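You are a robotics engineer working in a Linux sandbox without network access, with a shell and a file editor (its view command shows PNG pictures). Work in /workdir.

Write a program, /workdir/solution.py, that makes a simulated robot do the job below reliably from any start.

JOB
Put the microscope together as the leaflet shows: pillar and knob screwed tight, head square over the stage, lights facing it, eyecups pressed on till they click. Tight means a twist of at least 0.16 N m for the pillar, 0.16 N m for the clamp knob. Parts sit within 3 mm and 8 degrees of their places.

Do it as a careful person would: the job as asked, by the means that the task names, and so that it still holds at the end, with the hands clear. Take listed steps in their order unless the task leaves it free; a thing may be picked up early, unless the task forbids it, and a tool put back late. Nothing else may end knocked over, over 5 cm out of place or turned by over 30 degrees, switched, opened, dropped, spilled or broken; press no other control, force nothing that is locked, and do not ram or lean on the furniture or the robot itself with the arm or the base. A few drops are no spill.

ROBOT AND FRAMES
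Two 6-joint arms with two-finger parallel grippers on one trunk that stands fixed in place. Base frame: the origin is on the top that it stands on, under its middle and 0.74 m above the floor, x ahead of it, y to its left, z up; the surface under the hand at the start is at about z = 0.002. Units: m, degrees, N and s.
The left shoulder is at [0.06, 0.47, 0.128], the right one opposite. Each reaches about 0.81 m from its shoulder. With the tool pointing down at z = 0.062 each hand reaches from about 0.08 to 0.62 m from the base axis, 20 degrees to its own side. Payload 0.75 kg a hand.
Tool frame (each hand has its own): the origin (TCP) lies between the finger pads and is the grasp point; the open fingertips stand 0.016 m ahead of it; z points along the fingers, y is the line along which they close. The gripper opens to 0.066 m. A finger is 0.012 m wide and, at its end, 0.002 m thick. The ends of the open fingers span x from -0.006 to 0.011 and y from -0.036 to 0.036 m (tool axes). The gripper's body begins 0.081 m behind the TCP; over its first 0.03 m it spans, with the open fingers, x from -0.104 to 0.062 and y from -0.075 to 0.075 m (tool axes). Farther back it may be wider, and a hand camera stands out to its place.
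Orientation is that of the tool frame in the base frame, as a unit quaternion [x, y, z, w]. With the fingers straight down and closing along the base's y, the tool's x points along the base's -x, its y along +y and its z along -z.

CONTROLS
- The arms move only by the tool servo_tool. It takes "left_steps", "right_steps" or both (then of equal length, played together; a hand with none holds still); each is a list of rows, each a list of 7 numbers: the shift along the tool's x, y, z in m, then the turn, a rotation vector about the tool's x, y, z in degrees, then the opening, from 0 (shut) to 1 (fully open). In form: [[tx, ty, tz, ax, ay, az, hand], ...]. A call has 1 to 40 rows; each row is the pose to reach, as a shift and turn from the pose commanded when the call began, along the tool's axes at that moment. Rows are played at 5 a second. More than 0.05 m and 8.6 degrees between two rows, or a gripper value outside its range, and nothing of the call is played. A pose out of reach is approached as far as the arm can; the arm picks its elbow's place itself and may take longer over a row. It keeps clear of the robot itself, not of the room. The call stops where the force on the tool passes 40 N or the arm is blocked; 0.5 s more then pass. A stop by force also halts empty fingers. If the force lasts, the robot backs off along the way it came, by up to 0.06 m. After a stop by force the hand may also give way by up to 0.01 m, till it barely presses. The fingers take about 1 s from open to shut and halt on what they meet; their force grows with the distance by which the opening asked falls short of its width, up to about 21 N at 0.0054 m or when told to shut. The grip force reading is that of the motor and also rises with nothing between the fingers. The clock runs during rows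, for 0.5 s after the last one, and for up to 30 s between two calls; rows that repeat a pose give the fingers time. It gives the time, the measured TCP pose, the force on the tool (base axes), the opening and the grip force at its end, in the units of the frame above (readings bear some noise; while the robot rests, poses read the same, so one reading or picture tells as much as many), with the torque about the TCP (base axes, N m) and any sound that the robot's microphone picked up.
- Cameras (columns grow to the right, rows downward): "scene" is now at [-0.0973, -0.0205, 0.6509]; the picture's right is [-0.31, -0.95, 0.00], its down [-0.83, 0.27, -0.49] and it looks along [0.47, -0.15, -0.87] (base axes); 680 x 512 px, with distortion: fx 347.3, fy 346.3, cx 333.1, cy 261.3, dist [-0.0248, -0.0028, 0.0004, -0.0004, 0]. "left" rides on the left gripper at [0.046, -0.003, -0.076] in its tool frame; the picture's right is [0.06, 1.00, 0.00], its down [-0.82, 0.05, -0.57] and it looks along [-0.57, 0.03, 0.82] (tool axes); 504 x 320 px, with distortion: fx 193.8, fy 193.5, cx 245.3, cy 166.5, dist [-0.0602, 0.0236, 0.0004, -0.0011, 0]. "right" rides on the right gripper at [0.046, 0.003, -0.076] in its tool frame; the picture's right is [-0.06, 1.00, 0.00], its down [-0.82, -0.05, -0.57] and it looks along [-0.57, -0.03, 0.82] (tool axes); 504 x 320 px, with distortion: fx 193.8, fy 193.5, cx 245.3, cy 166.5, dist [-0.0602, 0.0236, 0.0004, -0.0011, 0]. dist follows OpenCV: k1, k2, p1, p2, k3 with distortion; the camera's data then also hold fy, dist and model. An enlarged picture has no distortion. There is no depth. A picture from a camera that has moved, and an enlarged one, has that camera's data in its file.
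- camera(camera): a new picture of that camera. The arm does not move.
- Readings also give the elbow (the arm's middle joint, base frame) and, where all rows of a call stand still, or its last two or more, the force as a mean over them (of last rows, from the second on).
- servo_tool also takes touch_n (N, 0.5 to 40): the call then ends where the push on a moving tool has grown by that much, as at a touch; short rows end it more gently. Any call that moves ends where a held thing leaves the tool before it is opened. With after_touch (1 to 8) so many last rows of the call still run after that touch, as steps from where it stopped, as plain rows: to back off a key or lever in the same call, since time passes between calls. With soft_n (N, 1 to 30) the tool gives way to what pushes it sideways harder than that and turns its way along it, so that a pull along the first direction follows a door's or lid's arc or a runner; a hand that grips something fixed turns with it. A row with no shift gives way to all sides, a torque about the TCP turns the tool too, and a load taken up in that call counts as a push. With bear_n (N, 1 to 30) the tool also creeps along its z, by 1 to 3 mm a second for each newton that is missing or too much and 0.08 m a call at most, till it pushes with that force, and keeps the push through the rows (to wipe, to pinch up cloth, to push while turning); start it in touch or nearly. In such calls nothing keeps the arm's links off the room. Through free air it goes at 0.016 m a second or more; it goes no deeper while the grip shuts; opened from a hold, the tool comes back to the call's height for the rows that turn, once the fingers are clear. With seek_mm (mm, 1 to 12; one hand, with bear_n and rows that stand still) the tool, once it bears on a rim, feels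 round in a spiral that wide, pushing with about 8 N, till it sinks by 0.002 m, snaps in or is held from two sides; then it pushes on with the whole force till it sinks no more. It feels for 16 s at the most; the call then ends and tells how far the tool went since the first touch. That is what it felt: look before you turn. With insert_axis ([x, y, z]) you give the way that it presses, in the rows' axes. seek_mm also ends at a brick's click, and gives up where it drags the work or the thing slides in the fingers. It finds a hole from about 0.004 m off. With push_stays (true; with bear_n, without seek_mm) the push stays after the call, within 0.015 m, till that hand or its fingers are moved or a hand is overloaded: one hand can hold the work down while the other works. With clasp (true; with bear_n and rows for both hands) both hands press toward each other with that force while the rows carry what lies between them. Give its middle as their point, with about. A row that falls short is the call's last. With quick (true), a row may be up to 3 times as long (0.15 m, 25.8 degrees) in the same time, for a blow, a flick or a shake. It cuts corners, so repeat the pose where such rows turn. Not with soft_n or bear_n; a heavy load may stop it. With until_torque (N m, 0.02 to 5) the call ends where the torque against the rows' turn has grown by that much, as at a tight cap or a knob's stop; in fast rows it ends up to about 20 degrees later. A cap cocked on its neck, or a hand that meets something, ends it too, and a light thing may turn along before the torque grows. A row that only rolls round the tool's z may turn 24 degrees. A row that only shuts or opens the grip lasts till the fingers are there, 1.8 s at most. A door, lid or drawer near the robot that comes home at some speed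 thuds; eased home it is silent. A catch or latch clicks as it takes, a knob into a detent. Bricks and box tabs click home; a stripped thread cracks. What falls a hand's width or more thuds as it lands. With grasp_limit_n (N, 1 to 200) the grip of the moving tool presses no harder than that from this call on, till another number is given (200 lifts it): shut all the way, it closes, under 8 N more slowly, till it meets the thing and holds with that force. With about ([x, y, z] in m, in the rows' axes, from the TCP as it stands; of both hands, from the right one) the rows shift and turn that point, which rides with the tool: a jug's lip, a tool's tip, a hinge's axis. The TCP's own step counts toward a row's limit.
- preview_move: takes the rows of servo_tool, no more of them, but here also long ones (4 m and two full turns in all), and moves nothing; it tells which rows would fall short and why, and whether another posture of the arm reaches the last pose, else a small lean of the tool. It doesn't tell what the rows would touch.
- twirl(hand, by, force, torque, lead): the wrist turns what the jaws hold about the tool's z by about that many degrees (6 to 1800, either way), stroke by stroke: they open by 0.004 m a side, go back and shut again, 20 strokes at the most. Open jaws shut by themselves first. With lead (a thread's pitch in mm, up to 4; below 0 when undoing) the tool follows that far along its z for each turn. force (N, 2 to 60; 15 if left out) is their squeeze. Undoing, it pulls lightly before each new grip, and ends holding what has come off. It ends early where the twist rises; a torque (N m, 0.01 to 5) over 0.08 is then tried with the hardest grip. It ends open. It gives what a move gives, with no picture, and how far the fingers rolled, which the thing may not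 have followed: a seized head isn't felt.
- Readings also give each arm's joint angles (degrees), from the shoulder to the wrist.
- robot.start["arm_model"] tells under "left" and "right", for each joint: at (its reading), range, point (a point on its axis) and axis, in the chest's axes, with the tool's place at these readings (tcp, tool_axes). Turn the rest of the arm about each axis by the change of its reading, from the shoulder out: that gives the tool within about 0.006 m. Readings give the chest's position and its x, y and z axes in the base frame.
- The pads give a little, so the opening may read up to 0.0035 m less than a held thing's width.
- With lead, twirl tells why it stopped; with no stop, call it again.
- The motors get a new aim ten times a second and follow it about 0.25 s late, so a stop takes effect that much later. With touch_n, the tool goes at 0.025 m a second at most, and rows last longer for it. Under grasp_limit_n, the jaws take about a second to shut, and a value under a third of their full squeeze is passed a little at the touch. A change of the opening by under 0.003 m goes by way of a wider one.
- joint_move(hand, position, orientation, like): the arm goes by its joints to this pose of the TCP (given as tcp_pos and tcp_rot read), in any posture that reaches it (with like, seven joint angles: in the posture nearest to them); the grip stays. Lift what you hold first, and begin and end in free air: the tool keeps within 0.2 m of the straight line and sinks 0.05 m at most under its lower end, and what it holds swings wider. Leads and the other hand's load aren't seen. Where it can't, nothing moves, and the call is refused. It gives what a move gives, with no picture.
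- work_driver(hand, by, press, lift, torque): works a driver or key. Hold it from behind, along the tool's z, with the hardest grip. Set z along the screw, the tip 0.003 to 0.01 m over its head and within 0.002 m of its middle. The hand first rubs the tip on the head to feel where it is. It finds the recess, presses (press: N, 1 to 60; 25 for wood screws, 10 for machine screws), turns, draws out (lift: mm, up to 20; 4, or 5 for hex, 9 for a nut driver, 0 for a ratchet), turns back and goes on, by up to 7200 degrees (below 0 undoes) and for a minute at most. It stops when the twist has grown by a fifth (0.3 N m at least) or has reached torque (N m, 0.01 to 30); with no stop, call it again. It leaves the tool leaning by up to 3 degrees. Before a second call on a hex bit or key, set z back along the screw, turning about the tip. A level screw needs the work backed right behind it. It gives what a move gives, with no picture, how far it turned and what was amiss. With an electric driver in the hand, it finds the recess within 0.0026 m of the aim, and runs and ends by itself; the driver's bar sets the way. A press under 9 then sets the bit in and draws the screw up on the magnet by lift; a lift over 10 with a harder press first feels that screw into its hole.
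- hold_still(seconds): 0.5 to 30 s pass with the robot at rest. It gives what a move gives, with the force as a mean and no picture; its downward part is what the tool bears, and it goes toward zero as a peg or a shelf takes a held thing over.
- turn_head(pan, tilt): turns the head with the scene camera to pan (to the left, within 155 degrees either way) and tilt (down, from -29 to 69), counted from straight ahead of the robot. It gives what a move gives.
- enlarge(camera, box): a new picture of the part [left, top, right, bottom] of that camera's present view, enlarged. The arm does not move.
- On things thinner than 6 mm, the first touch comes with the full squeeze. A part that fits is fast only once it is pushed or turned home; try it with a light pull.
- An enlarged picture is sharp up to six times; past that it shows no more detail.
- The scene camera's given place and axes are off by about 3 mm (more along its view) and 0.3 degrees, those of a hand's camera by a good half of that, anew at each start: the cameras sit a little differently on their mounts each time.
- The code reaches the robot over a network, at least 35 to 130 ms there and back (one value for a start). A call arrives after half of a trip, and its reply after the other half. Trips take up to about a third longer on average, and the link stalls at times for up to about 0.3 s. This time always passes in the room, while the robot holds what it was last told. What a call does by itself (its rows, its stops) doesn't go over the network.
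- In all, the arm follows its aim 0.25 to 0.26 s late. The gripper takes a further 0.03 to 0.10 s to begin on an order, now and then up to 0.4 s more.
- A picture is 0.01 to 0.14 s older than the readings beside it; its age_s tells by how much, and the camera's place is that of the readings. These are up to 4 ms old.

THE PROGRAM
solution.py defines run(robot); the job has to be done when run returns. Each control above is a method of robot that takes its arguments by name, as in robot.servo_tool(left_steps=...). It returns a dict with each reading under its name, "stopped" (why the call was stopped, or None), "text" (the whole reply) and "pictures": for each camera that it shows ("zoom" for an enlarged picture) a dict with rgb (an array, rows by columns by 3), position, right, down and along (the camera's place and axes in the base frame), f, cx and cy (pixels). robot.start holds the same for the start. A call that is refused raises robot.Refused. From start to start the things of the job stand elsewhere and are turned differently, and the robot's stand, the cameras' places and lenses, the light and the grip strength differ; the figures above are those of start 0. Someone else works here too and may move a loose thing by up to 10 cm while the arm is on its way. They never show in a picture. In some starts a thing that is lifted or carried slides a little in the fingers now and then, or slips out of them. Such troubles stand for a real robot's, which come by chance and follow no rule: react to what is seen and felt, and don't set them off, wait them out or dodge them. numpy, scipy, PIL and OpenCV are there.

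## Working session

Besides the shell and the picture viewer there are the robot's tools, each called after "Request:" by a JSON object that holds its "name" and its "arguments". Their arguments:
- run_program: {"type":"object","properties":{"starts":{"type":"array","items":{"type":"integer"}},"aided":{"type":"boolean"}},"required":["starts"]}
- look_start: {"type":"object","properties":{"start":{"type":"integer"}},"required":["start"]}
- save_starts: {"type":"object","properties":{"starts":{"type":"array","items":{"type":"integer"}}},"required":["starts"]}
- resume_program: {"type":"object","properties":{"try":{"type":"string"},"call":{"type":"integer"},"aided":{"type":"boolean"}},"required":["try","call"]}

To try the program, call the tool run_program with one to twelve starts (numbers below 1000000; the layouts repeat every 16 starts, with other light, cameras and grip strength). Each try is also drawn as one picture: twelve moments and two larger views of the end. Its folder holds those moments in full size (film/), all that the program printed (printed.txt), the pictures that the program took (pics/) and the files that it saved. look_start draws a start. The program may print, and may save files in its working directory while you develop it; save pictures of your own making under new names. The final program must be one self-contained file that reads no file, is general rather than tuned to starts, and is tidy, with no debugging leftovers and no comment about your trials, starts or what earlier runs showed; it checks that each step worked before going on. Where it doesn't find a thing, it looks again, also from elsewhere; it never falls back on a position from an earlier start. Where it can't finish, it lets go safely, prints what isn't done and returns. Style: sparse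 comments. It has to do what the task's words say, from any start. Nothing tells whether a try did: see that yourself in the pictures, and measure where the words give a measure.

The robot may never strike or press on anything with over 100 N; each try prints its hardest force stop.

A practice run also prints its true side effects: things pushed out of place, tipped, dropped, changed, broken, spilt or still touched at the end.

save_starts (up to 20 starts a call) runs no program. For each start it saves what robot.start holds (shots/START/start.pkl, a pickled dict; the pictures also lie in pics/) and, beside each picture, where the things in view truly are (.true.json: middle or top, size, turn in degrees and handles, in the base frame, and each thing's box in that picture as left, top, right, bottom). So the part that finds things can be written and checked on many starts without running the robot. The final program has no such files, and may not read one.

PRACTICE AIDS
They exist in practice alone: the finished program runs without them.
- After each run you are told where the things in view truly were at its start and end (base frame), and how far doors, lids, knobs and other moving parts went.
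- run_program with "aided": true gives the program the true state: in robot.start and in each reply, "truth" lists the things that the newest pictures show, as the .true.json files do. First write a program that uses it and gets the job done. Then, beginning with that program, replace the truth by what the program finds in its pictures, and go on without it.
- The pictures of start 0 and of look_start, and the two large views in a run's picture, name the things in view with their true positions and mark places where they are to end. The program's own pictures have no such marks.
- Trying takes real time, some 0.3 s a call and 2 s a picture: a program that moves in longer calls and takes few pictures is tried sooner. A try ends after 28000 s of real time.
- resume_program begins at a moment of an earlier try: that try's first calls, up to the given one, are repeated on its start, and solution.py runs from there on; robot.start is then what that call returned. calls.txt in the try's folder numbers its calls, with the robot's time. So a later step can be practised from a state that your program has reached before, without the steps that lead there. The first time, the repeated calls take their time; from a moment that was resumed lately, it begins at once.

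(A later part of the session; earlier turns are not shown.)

```bash
cd /workdir; cat src/k_job.py
```

```text
# ---------------------------------------------------------------- the job

TURNS = {'pillar': 3, 'knob': 6}
TWIST = {'pillar': 0.27, 'knob': 0.22}  # N m at which the tightening ends
WRIST = 160
MOST_SETBACKS, MOST_SHUFFLES, MOST_MOVES = 14, 12, 80


def place(x, y, z, yaw=0):
    return pose(rot(EZ, yaw), vec(x, y, z) * MM)


class Seat:
    """Where a part belongs on its host, and the heights over that at which it enters and at which it rests unforced."""

    def __init__(self, kind, below, local, entry, rest=0.0):
        self.kind, self.below, self.local, self.entry, self.rest = kind, below, local, entry * MM, rest * MM
        self.part, self.locked, self.turned = None, False, 0.0

    @property
    def fast(self):
        return self.part is not None and (self.locked or not self.rest)

    @property
    def T(self):
        return (self.below.part or self.below).T @ self.local

    @property
    def ideal(self):
        """The seat's pose when all that is below it stands square."""
        return self.below.ideal @ self.local if self.below else self.part.T

    def miss(self, part, ideal=False):
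        """How far the part is off this seat: its shift, and its tilt and turn in degrees."""
        d = inv(self.ideal if ideal else self.T) @ part.T
        turn = 0 if self.kind in ROUND else wrap(2 * heading(d[:3, 0])) / 2 if self.kind == 'head' else heading(d[:3, 0])
        return d[:3, 3], angle(d[:3, 2], EZ), turn

    def holds(self, part):
        offset, tilt, turn = self.miss(part)
        offset[2] -= np.clip(offset[2], -4 * MM, self.rest)
        if self.kind == 'bracket':
            offset, turn = offset + rot(EZ, turn) @ SLEEVE - SLEEVE, 0
        return norm(offset) < 2.6 * MM and tilt < 6 and abs(turn) < (20 if self.kind == 'light' else 7)

    def askew(self, mm):
        offset, _, turn = self.miss(self.part, ideal=True)
        return abs(offset[0]) > mm * MM or abs(turn) > 2 * mm


def seats_on(base):
    """The leaflet's steps, each a list of seats."""
    ground = Seat('base', None, None, 0)
    ground.part = base
    bracket = Seat('bracket', ground, place(0, STAGE, 115.3), 53)
    head = Seat('head', bracket, place(0, 0, -11.5), 42.3)
    eyepieces = [Seat('eyepiece', head, place(x, 0, 84.2), 18.8) for x in (-TUBE, TUBE)]
    return [[Seat('plate', ground, place(0, STAGE, 18.7), 2.5)],
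            [Seat('light', ground, place(x, STAGE, 19.8, yaw), 9) for x, yaw in ((SOCKET, 180), (-SOCKET, 0))],
            [Seat('pillar', ground, place(0, STUD, 20.7), 10, 4.5)],
            [bracket], [Seat('knob', ground, place(0, STUD, 160), 9, 8)], [head], eyepieces,
            [Seat('eyecup', seat, place(0, 0, 32.8), 6.4, 3) for seat in eyepieces]]


class Job(Handler):
    def __init__(self, robot):
        super().__init__(robot)
        self.steps = seats_on(self.base)
        self.seats = [seat for step in self.steps for seat in step]
        self.head = next(seat for seat in self.seats if seat.kind == 'head')
        self.bracket = self.head.below
        self.intent, self.latest, self.squarings, self.shuffles = None, None, 0, 0

    def guesses(self):
        seats = [s for s in self.seats if not s.part and s.below.part in self.parts]
        swivels = [turned(self.bracket.T, EZ, a, apply(self.bracket.T, SLEEVE)) for a in range(5, 360, 5) if self.bracket.part]
        seated = [(s.kind, raised(s.T, height), favour) for s in seats for height, favour in ((0, 0.15), (s.entry, 0.01))]
        return super().guesses() + seated + [('bracket', T, 0.15) for T in swivels]

    def take_stock(self):
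        """Notes which seats are filled."""
        for seat in self.seats:
            if seat.part and (seat.part.parent is None or not seat.below.part):
                seat.part.attach(None)
                seat.part = None
            if not seat.part and seat.below.part in self.parts:
                for part in self.loose():
                    if part.kind == seat.kind and seat.holds(part) and not seat.part:
                        part.attach(seat.below.part)
                        seat.part = part

    def regrip(self, arm, T, newtons):
        """Lets go of a screwed part, winds the wrist back, and takes hold again at this tool pose."""
        arm.grip(arm.grasp.width + 0.011)
        arm.roll(-WRIST)
        arm.settle(pose(tool_axes(-EZ, arm.T[:3, 1]), T[:3, 3]), 1.3)
        arm.grip(0, newtons)

    def stroke(self, arm, seat, to, stride=23):
        """Turns the part along its thread; tells whether it met resistance."""
        before = arm.q[5]
        stopped = arm.roll(to, stride, until_torque=0.1)
        seat.turned += arm.q[5] - before
        arm.drags += [] if stopped else [arm.torque[2]]
        return stopped

    def catches(self, arm, seat):
        """Starts the thread, and tries it with a light pull."""
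        self.stroke(arm, seat, WRIST, 12)
        T = arm.T
        arm.glide(raised(T, 0.004), 0.003, touching=True)
        caught = arm.T[2, 3] < T[2, 3] + 3.3 * MM
        arm.relax()
        return caught

    def tighten(self, arm, seat):
        """Turns on in small steps till the twist at rest stays high."""
        twists, start = [0, 0], arm.q[5]
        while arm.q[5] < start + 100 or np.mean(twists[-2:]) > 0.08:
            twists.append(arm.twist(4 if np.mean(twists[-2:]) < 0.05 else 1.5 if twists[-1] < 0.35 else 0))
            stalled = len(twists) > 14 and np.mean(twists[-12:]) > 0.2
            if stalled or np.mean(twists[-3:]) > TWIST[seat.kind] and min(twists[-3:]) > 0.17:
                return True
            if len(twists) > 70:
                break
        seat.turned += arm.q[5] - start
        return False

    def screw(self, arm, seat):
        """Runs the part down its thread, stroke by stroke, and tightens it."""
        whole, stopped = 360 * TURNS[seat.kind], False
        grip = seat.T @ shift(0, 0, arm.grasp.tool[2, 3])
        for _ in range(TURNS[seat.kind] + 7):
            left = whole - seat.turned
            near = stopped or -40 < left < 50
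            self.regrip(arm, raised(grip, max(left, 0) / whole * seat.rest), 200 if near else 8)
            if near and self.tighten(arm, seat):
                arm.grip(arm.grasp.opening)
                return True
            stopped = not near and self.stroke(arm, seat, min(WRIST, arm.q[5] + left - 35) if left > 0 else WRIST, 23 if left > 0 else 9)
        return False

    def click(self, arm):
        for newtons in (8, 12, 16):
            if not arm.clicked:
                arm.press(newtons)
        return arm.clicked

    def square(self, arm, seat):
        """Swings the head and the bracket square over the stage, by the seated part in the hand."""
        part, head = arm.held, self.head
        arm.relax()
        for _ in range(3):
            self.look(arm, {part: held_doubt(arm, 0.2)} | stack_doubts(seat.below.part), np.vstack([corners(part), corners(head.part)]))
            if not head.askew(0.8):
                break
            offset, _, turn = head.miss(head.part, ideal=True)
            swivel, stud = wrap(heading(SLEEVE - offset) - 90), apply(head.ideal, SLEEVE)
            arc = [turned(turned(arm.T, EZ, share * (swivel - turn), head.part.T[:3, 3]), EZ, -share * swivel, stud)
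                   for share in np.linspace(0, 1, int(abs(swivel) / 6) + 2)[1:]]
            for T in arc[:-1]:
                arm.glide(T, 0.005, touching=True)
            arm.settle(arc[-1], 0.7, part.local[:3, 3])
            self.bracket.part.T = turned(self.bracket.part.T, EZ, -swivel, stud)

    def insert(self, arm, seat, goal):
        """Puts the held part into its seat, or on its thread."""
        part, host, screwed = arm.held, seat.below.part, seat.kind in SCREWED
        local = inv(host.T) @ goal
        if screwed:
            local = local @ pose(rot(EZ, arm.near(goal @ inv(part.local))[5] + WRIST - 10))
        height = lambda: seat.miss(part)[0][2]
        enough, snug = seat.rest + max(2.5 * MM, (seat.entry - seat.rest) / 2), seat.rest + 0.005
        for attempt in range(3):
            self.hover(arm, host, local, seat.entry + 0.008)
            if screwed and angle(part.local[:3, 2], -EZ) > 4.5 + len(self.shunned):
                raise Trouble(f'the {seat.kind} sits crooked in the fingers')
            arm.clicked, seat.locked, seat.turned = False, False, 0.0
            self.lower(arm, host, local, seat.entry, seat.rest, 3 if screwed else 5)
            if attempt and height() > enough:
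                arm.press(6, seek_mm=6)
            for newtons in (6, 12):
                if snug < height() < enough:
                    arm.press(newtons, seek_mm=6)
            down = height() < (enough if attempt == 2 else min(enough, snug))
            if down and (self.catches(arm, seat) if screwed else not seat.rest or self.click(arm)):
                return
            arm.relax()
            self.lift(arm, seat.entry + 0.012 - height())
        raise Trouble(f'the {seat.kind} does not go in')

    def fasten(self, arm, seat):
        """Screws, presses or swings the part home if it needs that, lets go, and looks whether it sits right."""
        part, seat.part = arm.held, arm.held
        if not seat.fast:
            seat.locked = self.screw(arm, seat) if seat.kind in SCREWED else self.click(arm)
        if seat is self.head or seat.kind == 'eyecup' and self.squarings:
            self.square(arm, seat)
        self.let_go(arm, seat.below.part)
        hanging, height = part.local, seat.miss(part)[0][2]
        subjects = {part: doubt(0.4, 0.4) if seat.locked else doubt(2, 3)} | stack_doubts(seat.below.part)
        part.local = seat.local if seat.locked else raised(hanging, -np.clip(height - seat.rest, 0, None))
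        try:
            self.look(arm, subjects, corners(part))
        except Lost:
            part.local = part.local if seat.locked else hanging
            self.look(arm, subjects, corners(part))
        if not seat.locked and not seat.holds(part):
            part.attach(None)
            raise Trouble(f'the {seat.kind} does not sit right')
        if not seat.fast:
            raise Trouble(f'the {seat.kind} is not fast yet')

    def refasten(self, seat):
        site = Site(self.room(seat.part), seat.part, twins(seat.kind, seat.part.T))
        move = best_move(site, Anywhere(), self.holds(seat.part)[1])
        if not move.arm:
            raise Trouble(f'the {seat.kind} cannot be taken')
        self.pick(seat.part, move)
        move.arm.clicked = False
        self.fasten(move.arm, seat)

    def size_up(self, part):
        if part not in self.inspected and (part.kind in SQUAT + ('light',) or part.T[2, 2] < 0.999 or lowest(part) > 0.008):
            self.inspect(part)

    def swap(self, part, seats):
        """A move that puts the first light into the other socket, if the second one can then be fitted."""
        for taken in (s for s in self.seats if s.kind == part.kind == 'light' and s.part):
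            first, before = taken.part, taken.part.T
            first.T = seats[0].T
            works = self.plan(part, [taken.T])[1].arm
            first.T = before
            _, move, direct = self.plan(first, [seats[0].T])
            if works and direct and move.arm:
                first.attach(None)
                taken.part = None
                return first, move, True
        return None

    def choose(self, seats):
        """The next move toward filling one of these empty seats: a part, its move, and whether that leads to a seat."""
        kind = seats[0].kind
        parts = sorted((p for p in self.loose() if p.kind == kind), key=lambda p: (p is not self.latest, len(self.resting_on(p))))
        for other in self.resting_on(parts[0]):
            self.size_up(other)
            move = self.aside(other)
            if move.arm:
                return other, move, False
        for part in parts:
            self.size_up(part)
            if any(s.holds(part) for s in seats):
                raise Misjudged
            elsewhere = [s for s in seats if norm(s.miss(part)[0]) > 0.01] or seats
            _, move, direct = self.plan(part, [T for s in elsewhere for T in twins(kind, s.T)])
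            if move.arm:
                return part, move, direct
        goals = [T for s in seats for T in twins(kind, s.T)]
        for cramped, part in itertools.product((False, True), parts):
            if part is self.latest and not cramped:
                choice = self.swap(part, seats)
                if choice:
                    return choice
                others = self.in_the_way(part, Body(part.mesh, goals[0]), lambda gone: self.plan(part, goals, gone)[1].arm)
            else:
                others = itertools.chain([part], self.in_the_way(part, part, lambda gone: self.graspable(part, cramped, gone)))
            for other in others:
                move = self.aside(other, cramped)
                if move.arm:
                    return other, move, False
        if self.graspable(parts[0], True, []):
            raise Trouble(f'there is no place to turn the {kind}')
        return parts[0], Move(), False

    def next_move(self):
        """What to do next, as a method and its argument; None when all is done."""
        self.take_stock()
        for arm in self.arms.values():
            if arm.held:
                return self.put_aside, arm
        if self.base in self.missing:
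            return self.search, 'base'
        for seats in self.steps:
            for seat in seats:
                if seat.part and not seat.fast:
                    return self.refasten, seat
            if not all(seat.part for seat in seats):
                return self.fill, [seat for seat in seats if not seat.part]
        if self.head.askew(1.6 + 0.2 * self.squarings) and self.squarings < 4:
            self.squarings += 1
            return self.refasten, self.steps[-1][self.squarings % 2]
        return None

    def fill(self, seats):
        """Makes one move toward filling one of these seats."""
        if not any(p.kind == seats[0].kind for p in self.loose()):
            return self.search(seats[0].kind)
        part, move, direct = self.choose(seats)
        arm, self.shuffles = move.arm, 0 if direct else self.shuffles + 1
        if self.shuffles > MOST_SHUFFLES:
            raise Trouble(f'no way was found to bring the {seats[0].kind} to its place')
        if not arm:
            return self.drag(part)
        self.pick(part, move)
        self.latest = part
        entered = [s for s in self.seats if s.kind == part.kind and s.below.part and norm(s.miss(part)[0]) < s.entry + 0.01]
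        self.lift(arm, max([0.03] + [s.entry + 0.012 for s in entered]))
        seat = min(seats, key=lambda s: norm(s.T[:3, 3] - move.end[:3, 3]))
        if norm(seat.T[:3, 3] - move.end[:3, 3]) > 0.005:
            return self.set_down(arm, move.end)
        self.insert(arm, seat, raised(move.end, -2 * MM))
        if direct:
            return self.fasten(arm, seat)
        self.let_go(arm)
        self.look(arm, {part: doubt(2, 3)}, corners(part))

    def withdraw(self, arm):
        """Gets the hand clear after a setback, leaving a seated part where it is."""
        arm.read(self.robot.hold_still(seconds=0.5))
        part, arm.aim = arm.held, np.clip(arm.aim, arm.q - 4, arm.q + 4)
        seat = next((s for s in self.seats if part and s.part is part), None)
        if seat:
            self.let_go(arm, seat.below.part)
        elif part and arm.opening == 0 and not arm.slipped():
            arm.relax()
            self.lift(arm, 0.065)
        elif arm.grasp:
            if part:
                arm.held = None
                self.forget(part)
                if arm.width > 2 * MM:
                    arm.touch_down(2)
            arm.relax()
            arm.grip(max(arm.opening, arm.grasp.opening))
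            if part or self.room().clearance(arm, arm.q) < 0.015:
                self.back_off(arm)

    def recover(self, trouble):
        if self.intent is not None:
            self.shunned.append(self.intent)
        self.intent = None
        for arm in self.arms.values():
            self.withdraw(arm)
        lost = getattr(trouble, 'part', None)
        kept = [self.base] + [seat.part for seat in self.seats if seat.locked] + [arm.held for arm in self.arms.values()]
        if lost in self.parts and lost not in kept + [p.parent for p in self.parts]:
            self.refuted.append(Body(lost.mesh, lost.T, kind=lost.kind))
            self.forget(lost)
        self.review()

    def assemble(self):
        setbacks, trouble, checked = 0, None, False
        for _ in range(MOST_MOVES):
            try:
                if trouble:
                    self.recover(trouble)
                trouble = None
                move = self.next_move()
                if move:
                    checked = False
                    move[0](move[1])
                elif checked:
                    return
                else:
                    self.review()
                    checked = True
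            except Misjudged:
                self.intent = None
            except (Trouble, self.robot.Refused) as error:
                print(f'Setback: {error}.')
                setbacks, trouble = setbacks + 1, error
                if setbacks > MOST_SETBACKS:
                    return

    def leave(self):
        """Empties the hands and takes them away."""
        for arm in self.arms.values():
            for action in self.withdraw, self.put_aside, self.park:
                try:
                    if arm.held or action == self.park:
                        action(arm)
                except (Trouble, self.robot.Refused) as error:
                    print(f'While leaving: {error}.')


def run(robot):
    job = Job(robot)
    try:
        job.survey()
        job.assemble()
        job.leave()
    except (Trouble, robot.Refused) as error:
        print(f'Could not begin: {error}.')
    undone = [seat.kind for seat in job.seats if not seat.fast]
    print('Not fitted: ' + ', '.join(undone) + '.' if undone else 'The microscope is put together.')
```

```bash
cd /workdir; cat src/i_bench.py
```

```text
# ---------------------------------------------------------------- seeing the bench

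AREA = (0.04, 0.62, -0.6, 0.27)
SIGHT = (-0.05, 0.76, -0.68, 0.36)
PARK = {'left': (0.27, 0.45, 0.3), 'right': (0.27, -0.56, 0.3)}
LOOKOUTS = [('right', 0.24, -0.46), ('right', 0.44, -0.42), ('right', 0.2, -0.22), ('left', 0.26, 0.2), ('right', 0.42, -0.16)]
DECKS = {'base': 0.021, 'rack': 0.0125}
BASE_DOUBT = doubt((1, 1, 0.1), (0.05, 0.05, 0.5))


class Lost(Trouble):
    def __init__(self, part, how='is not where it was'):
        super().__init__(f'the {part.kind} {how}')
        self.part = part


def stack_doubts(host):
    """How a fitted part and those that carry it may have moved on one another."""
    if host.parent is None:
        return {host: BASE_DOUBT} if host.mesh else {}
    swivel = host.T[:3, :3] @ SLEEVE if host.kind == 'bracket' else np.zeros(3)
    return {host: doubt(0.5, (0.5, 0.5, 2.5), pivot=swivel)} | stack_doubts(host.parent)


def held_doubt(arm, slip=1.0):
    """How a part can have moved between the fingers."""
    pivot = apply(arm.T, vec(0, 0, 0.01)) - arm.held.T[:3, 3]
    return doubt(vec(2.5 * slip, 0.3, 2.5 * slip), vec(0.4, 6 * slip, 0.6), arm.T, pivot)


def find_slip(arm, views, others):
    """Tells whether the views show the held part better after a slide between the fingers, and takes that up."""
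    part, before = arm.held, arm.held.local
    weights = [np.sqrt(colour_share(view, part, others)[1] + 0.01) for view in views]
    score = lambda: np.average([quality(view, part, others) for view in views], weights=weights)
    best = (score() + 0.05, before)
    for turn, x, z in itertools.product(range(-45, 46, 15), (-0.006, 0, 0.006), (0, 0.006, 0.012)):
        part.local = shift(x, 0, z) @ turned(before, EY, turn, vec(0, 0, 0.008))
        fit(views, [part], {part: held_doubt(arm)}, others, (5, 3, 1.5), most=100)
        best = max(best, (score() - abs(turn) / 1000, part.local), key=lambda b: b[0])
    part.local = best[1]
    return best[1] is not before


def pointing_down(side, place):
    place = vec(*place)
    return pose(tool_axes(-EZ, level(heading(place - SHOULDER[side]) + 90)), place)


def corners(body):
    return apply(body.T, body.mesh.points[::5])


def blot(image, top, bodies):
    for body in bodies:
        hull = cv2.convexHull(top.project(apply(body.T, body.mesh.points)).astype(np.int32))
        cv2.fillConvexPoly(image, hull, 0)
        cv2.polylines(image, [hull], True, 0, 9)
    return image


def leaflet_dots(top, bodies):
    """Points on the sheets that lean against the wall, and on the wall behind them."""
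    rgb = top.rgb
    paper = (np.ptp(rgb, axis=2) < 0.2 * rgb.max(2)).astype(np.uint8)
    paper = cv2.morphologyEx(paper, cv2.MORPH_CLOSE, np.ones((9, 9)))
    paper = blot(paper, top, [b for b in bodies if b.kind in ('base', 'head', 'bracket', 'pillar')])
    paper = cv2.morphologyEx(paper, cv2.MORPH_OPEN, np.ones((60, 50)))
    labels = cv2.connectedComponents(paper)[1]
    paper = np.isin(labels, labels[0][labels[0] > 0])
    paper[int((SIGHT[1] - 0.36) * MAP_SCALE):] = False
    u = np.arange(0, paper.shape[1], 5)
    u = u[paper[:, u].any(0)]
    if not len(u):
        return np.zeros((0, 3))
    feet = np.column_stack([SIGHT[1] - (len(paper) - paper[::-1, u].argmax(0)) / MAP_SCALE, SIGHT[3] - u / MAP_SCALE, 0 * u])
    sheets = feet[:, None] + np.linspace(0, 1, 60)[:, None] * vec(0.16, 0, 0.27)
    wall = np.stack(np.meshgrid(np.percentile(feet[:, 0], 50) + 0.16, np.arange(-0.7, 0.5, 0.01), np.arange(0, 0.6, 0.01)), -1)
    return np.vstack([sheets.reshape(-1, 3), wall.reshape(-1, 3)])


def neighbour_dots(top):
    """Points round the instruments and the shelf that line the wall on the next desk, to the right of the mat."""
    r, g, b = np.moveaxis(top.rgb, 2, 0)
    v, u = np.nonzero(cv2.morphologyEx(((g > 1.25 * r) & (g > b)).astype(np.uint8), cv2.MORPH_OPEN, np.ones((25, 25))))
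    if not len(u):
        return np.zeros((0, 3))
    corner = vec(SIGHT[1] - v.max() / MAP_SCALE, SIGHT[3] - u.max() / MAP_SCALE, 0)
    return corner + Mesh(block((315, -350, 0), (560, -55, 95), ROBOT), block((440, -350, 0), (560, -50, 450), ROBOT)).dots(8 * MM)


def bare_spots(top, bodies):
    """Places on the table, each with the distance to the nearest edge that is not one of these bodies'."""
    smooth = cv2.GaussianBlur(top.rgb, (0, 0), 1.2)
    slope = np.linalg.norm(np.dstack([cv2.Sobel(smooth, -1, *d) for d in ((1, 0), (0, 1))]), axis=2)
    plain = (blot(slope, top, bodies) < 0.25) & top.seen
    clear = cv2.distanceTransform(plain.astype(np.uint8), cv2.DIST_L2, 5) / MAP_SCALE
    places = np.array([(x, y, 0) for x in np.arange(0.1, 0.5, 0.02) for y in np.arange(-0.5, 0.11, 0.02)])
    u, v = top.project(places).astype(int).T
    return places, clear[v, u]


class Bench:
    """Keeps track of the parts and the hands by what the cameras show."""

    def __init__(self, robot):
        self.robot = robot
        self.arms = {side: Arm(robot, side) for side in ('right', 'left')}
        self.missing = [Body(MESHES[kind], kind=kind) for kind, n in COUNT.items() for _ in range(n)]
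        self.base = self.missing[0]
        self.parts, self.inspected, self.shunned, self.refuted = [], [], [], []
        self.walls, self.scene = np.zeros((0, 3)), None

    def loose(self):
        return [p for p in self.parts if p.parent is None and p.kind in PINCHES]

    def room(self, *without):
        return Room([p for p in self.parts if p not in without], self.walls, self.scene.T[:3, 3], self.shunned)

    def robot_bodies(self, whole=False):
        return [Body(MAST)] + [b for arm in self.arms.values() for b in [arm.hand] + arm.fingers + (arm.links() if whole else [])]

    def carry(self, arm, T):
        room = self.room(arm.held)
        for _ in range(2):
            stations = route(room, arm, T)
            if stations:
                with suppress(Short):
                    return arm.follow(arm.paced(stations, 0.03 if arm.held else 0.04))
            arm.follow(arm.paced(escape(room, arm), 0.02))
        raise Trouble(f'the {arm.side} arm has no clear way')

    def roomy(self, arm, T):
        q = arm.joints(T)
        return q is not None and self.room().clearance(arm, q) > 0.012

    def park(self, arm):
        T = pointing_down(arm.side, PARK[arm.side])
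        if norm(arm.T[:3, 3] - T[:3, 3]) > 0.05:
            self.carry(arm, T)

    def take_turn(self, arm):
        for other in self.arms.values():
            if other is not arm:
                self.park(other)
        if not arm.calibrated:
            self.calibrate(arm)

    def chart(self):
        views = [self.scene.view(balance=not self.parts)]
        x0, x1, y0, y1 = AREA
        box = zoom_box(views[0], np.array([[x, y, z] for x in (x0, x1) for y in (y0, y1) for z in (0, 0.1)]), 0)
        return views + self.scene.tiles(box, 3, 3)

    def survey(self):
        """Clears the view, finds the parts, and corrects the scene camera's place by them."""
        for arm in self.arms.values():
            out = arm.T[:3, 3] - SHOULDER[arm.side]
            lifted = SHOULDER[arm.side] * (1, 1, 0) + level(heading(out)) * min(norm(out[:2]), 0.38) + EZ * max(0.3, arm.T[2, 3])
            stations = [arm.near(pointing_down(arm.side, p)) for p in (lifted, PARK[arm.side])]
            arm.follow(arm.paced([arm.q] + stations, 0.04))
        for pan, tilt in (-22, 56), (-32, 52), (-12, 60):
            self.robot.turn_head(pan=pan, tilt=tilt)
            self.scene = Eye(self.robot, 'scene', self.robot.camera(camera='scene')['pictures']['scene'])
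            views = self.chart()
            self.find(map_of(views, SIGHT, self.walls), AREA, mishaps=False)
            if self.base in self.parts:
                break
        else:
            raise Trouble('the base was not found')
        free = {p: lying_doubt(p) for p in self.parts}
        free[self.base], free[self.scene] = doubt((6, 6, 0.1), (0.05, 0.05, 5)), doubt(4, 0.4)
        fit(views[1:] + self.scene.zoom(corners(self.base)), self.parts, free, reaches=(3, 2, 1.2, 1))
        top = map_of(views, SIGHT, self.walls)
        self.walls = np.vstack([leaflet_dots(top, self.parts), neighbour_dots(top)])
        self.inspected = [p for p in self.parts if p.kind in SQUAT]
        self.find(map_of(views, SIGHT, self.walls))
        self.spots = bare_spots(top, self.parts)

    def find(self, top, area=SIGHT, mishaps=True):
        """Takes up those of the missing parts that the map shows."""
        wanted = [p.kind for p in self.missing if p.parent is None]
        if not wanted:
            return
        maps, offers = edge_maps(top), [guess for guess in self.guesses() if guess[0] in wanted]
        for kind in dict.fromkeys(wanted):
            offers += [(kind, T, -0.05 * (k > 0)) for k, poses in enumerate(self.lies(top, maps, kind, area, mishaps)) for T in poses
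                       if self.base in self.missing or grounded(kind, T, self.base)]
        for body in detect(top, wanted, self.parts + self.robot_bodies(), offers, self.refuted):
            part = next(p for p in self.missing if p.kind == body.kind and p.parent is None)
            part.T = resting('base', EZ, heading(body.T[:3, 0]), body.middle, TABLE) if part is self.base else body.T
            self.parts += [p for p in self.missing if p.rides_on(part)]
            self.missing = [p for p in self.missing if p not in self.parts]

    def lies(self, top, maps, kind, area, mishaps):
        """Lists of likely poses: as the part usually rests, and after a mishap as it may have fallen, also onto things."""
        yield scan(top, maps, kind, USUAL[kind], area, 0.001)
        if mishaps and kind in PINCHES:
            for up in FALLEN[kind]:
                yield scan(top, maps, kind, [up], area, 0.001)
            for deck in (p for p in self.parts if p.kind in DECKS):
                x, y, _ = deck.middle
                poses = scan(top, maps, kind, USUAL[kind] + FALLEN[kind], (x - 0.1, x + 0.1, y - 0.1, y + 0.1), DECKS[deck.kind])
                yield [T for T in poses if distance(deck, Body(MESHES[kind], T)) < 0.008]
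            yield [resting(kind, EZ, 0, level(a) * d * MM) for a in range(-130, 131, 10) for d in (34, 42, 50, 58) if kind == 'plate']

    def guesses(self):
        return [(p.kind, p.T, 0.01) for p in self.missing if p.local[:3, 3].any()]

    def forget(self, part):
        part.attach(None)
        self.missing += [p for p in self.parts if p.rides_on(part)]
        self.parts = [p for p in self.parts if p not in self.missing]
        self.inspected = [p for p in self.inspected if p in self.parts]

    def strays(self, view, least, parts):
        """The parts that the view should show plainly, but does not."""
        others = self.parts + self.robot_bodies(whole=True)
        shown = [p for p in parts if colour_share(view, p, others)[1] > (0.3 if p is self.base else 0.8)]
        return [p for p in shown if quality(view, p, others) < least]

    def watch(self):
        for part in self.strays(self.scene.view(), 0.3, self.loose() + [self.base]):
            raise Lost(part)

    def verify(self, top, parts, doubts, least=0.5):
        """Follows the parts that have moved a little, and forgets those that are gone."""
        for part in self.strays(top, 0.65, parts):
            fit([top], list(doubts(part)), doubts(part), self.parts, (5, 3, 1.5))
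        for part in self.strays(top, least, parts):
            self.forget(part)

    def review(self):
        """Looks the bench over again, and finds the parts that are no longer where they were."""
        for arm in self.arms.values():
            self.park(arm)
        top = map_of(self.chart(), SIGHT, self.walls)
        self.verify(top, [self.base] * (self.base in self.parts), lambda part: {part: BASE_DOUBT / 4})
        if self.base in self.missing:
            self.find(top, mishaps=False)
        self.verify(top, [p for p in self.parts if p.parent and p.rides_on(self.base)], stack_doubts, 0.35)
        self.verify(top, [p for p in self.parts if p.parent is None and p is not self.base], lambda p: {p: 4 * lying_doubt(p)})
        self.find(top)
        self.spots = bare_spots(top, self.parts)

    def search(self, kind):
        """Looks for a part with the hands' cameras, from one place after another."""
        part = next(p for p in self.missing if p.kind == kind)
        aim = part.middle if part.local[:3, 3].any() else vec(0.35, -0.15, 0)
        for side, x, y in sorted(LOOKOUTS, key=lambda at: abs(norm(aim[:2] - at[1:]) - 0.22)):
            arm = self.arms[side]
            T = pose(tool_axes(-EZ, level(heading(aim - (x, y, 0)) + 90)), (x, y, 0.3))
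            if arm.held or not self.roomy(arm, T):
                continue
            self.take_turn(arm)
            arm.opening = WIDEST
            self.carry(arm, T)
            views = [arm.eye.view()]
            views += arm.eye.tiles([0, 0, *views[0].size], 2, 2)
            self.align(arm, views[0])
            self.find(map_of(views, SIGHT, self.walls))
            if sum(p.kind == kind for p in self.missing) == 0 or part in self.parts:
                return
        self.refuted = [b for b in self.refuted if b.kind != kind]
        raise Trouble(f'the {kind} is nowhere to be seen')

    def calibrate(self, arm):
        """Finds where the hand truly is, from over the table, and where its camera sits on it."""
        aim = self.base.middle if arm.side == 'right' else vec(0.24, 0.1, 0)
        arm.opening = WIDEST
        self.carry(arm, pointing_down(arm.side, aim * (1, 1, 0) + (0, -0.04 if arm.side == 'right' else 0.04, 0.24)))
        wide = arm.eye.view(balance=True)
        tips = np.vstack([apply(f.T, np.array([[0, 0, 0.016], [0, 0, -0.02]])) for f in arm.fingers])
        fit(arm.eye.zoom(tips, 25), arm.fingers, {arm.eye: doubt(1.5, 0.1)}, reaches=(3, 2, 1))
        covariance = self.align(arm, wide)[1]
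        if covariance is None:
            raise Trouble(f'the {arm.side} camera does not show the parts')
        arm.learn(covariance)
        arm.calibrated = True

    def sight(self, arm, views, landmarks, subjects, reaches, priors):
        """Fits the hand and the subjects, allowing for small errors in the landmarks' places."""
        loose = {b: doubt(2, 2) if b.kind == 'light' else doubt(0.8, 0.5) for b in landmarks if b not in subjects and b is not self.base}
        kept = {b: b.local for b in loose}
        bodies, free = [b for b in dict.fromkeys([*subjects, *landmarks]) if b.mesh], {arm.hand: arm.doubt()} | subjects | loose
        share, covariance = fit(views, bodies, free, self.parts + self.robot_bodies(), reaches, priors, most=160)
        for b, local in kept.items():
            b.local = local
        return share, covariance[:6, :6]

    def align(self, arm, view):
        """Corrects the hand's pose by all that its camera shows."""
        shown = [p for p in self.parts if not p.rides_on(arm.hand) and view.shows(view.project(p.middle), -40)]
        prior, best = arm.T, (0.0, arm.T, None)
        root, chance = np.linalg.cholesky(np.linalg.inv(arm.doubt())), np.random.default_rng(0)
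        reaches = (10, 5, 2.5, 1.5) if arm.calibrated else (25, 15, 8, 4, 2)
        for attempt in range(12 if shown else 0):
            arm.hand.T = moved(prior, root @ chance.normal(size=6) * (attempt > 0))
            share, covariance = self.sight(arm, [view], shown, {}, reaches, {arm.hand: prior})
            best = max(best, (share, arm.T, covariance), key=lambda b: b[0])
            if best[0] > (0.6 if arm.calibrated else 0.7) - 0.02 * attempt:
                break
        arm.hand.T = best[1] if best[0] > 0.35 else prior
        return shown, best[2] if best[0] > 0.35 else None

    def portrait(self, part):
        """The scene camera's view of a resting part, for use when a hand hides it."""
        views = self.scene.zoom(corners(part), 14)
        for view in views:
            view.robot_then = [Body(b.mesh, b.T) for b in self.robot_bodies(whole=True)]
        return views

    def inspect(self, part):
        """Finds how a part lies and how high, by looking at it from a second place."""
        arms = sorted(self.arms.values(), key=lambda arm: norm(part.middle - SHOULDER[arm.side]) + 0.15 * (arm.side == 'left'))
        for arm, (short, height) in itertools.product(arms, ((0.04, 0.2), (0.1, 0.2), (0.06, 0.27), (0.14, 0.28))):
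            foot = SHOULDER[arm.side] * (1, 1, 0)
            out = (part.middle - foot) * (1, 1, 0)
            T = pointing_down(arm.side, foot + unit(out) * np.clip(norm(out) - short, 0.2, 0.47) + EZ * height)
            if self.roomy(arm, T):
                self.take_turn(arm)
                earlier = self.portrait(part)
                self.carry(arm, T)
                self.look(arm, {part: lying_doubt(part) / 9}, corners(part), earlier)
                break
        self.inspected.append(part)

    def ground(self, part):
        """Brings a part that seems to be sunk in the table back up, along the scene camera's line of sight."""
        back = self.scene.T[:3, 3] - part.middle
        part.T = shift(back / back[2] * max(-1.5 * MM - lowest(part), 0)) @ part.T

    def look(self, arm, subjects, focus, earlier=None, least=0.42):
        """Fits the hand and the subjects (a dict of their information matrices) to close views of the focus points."""
        wide = arm.eye.view()
        close = arm.eye.zoom(focus, 25)
        far = self.scene.zoom(focus, 14) if earlier is None else earlier
        priors = {b: b.local for b in [arm.hand, self.scene, *subjects]}
        shown = self.align(arm, wide)[0]
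        views, others = [wide] + close + far, self.parts + self.robot_bodies()
        for part in subjects:
            if part.kind == 'light' or part.kind in SQUAT and part.parent is None and part not in self.inspected:
                find_lie(part, subjects[part], views, others)
                priors[part] = part.local
        fit([wide] + far, list(subjects), subjects, others, (8, 5, 3), priors)
        parallax = {self.scene: doubt(0.1, 0.1, pivot=self.base.middle - self.scene.T[:3, 3])} if far else {}
        covariance = self.sight(arm, views, shown, subjects | parallax, (3, 1.8, 1), priors)[1]
        score = lambda body: max(quality(v, body, others) for v in views if not v.robot_then)
        if arm.held in subjects and score(arm.held) < 0.72 and find_slip(arm, [wide] + far, others):
            priors[arm.held] = arm.held.local
            covariance = self.sight(arm, views, shown, subjects | parallax, (3, 1.8, 1), priors)[1]
        lost = [b for b, need in zip(subjects, (least, 0.3)) if score(b) < need]
        if lost:
            for b, local in priors.items():
                b.local = local
            raise Lost(lost[0])
        arm.learn(covariance)
        for part in set(subjects) & set(self.loose()):
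            self.ground(part)
```

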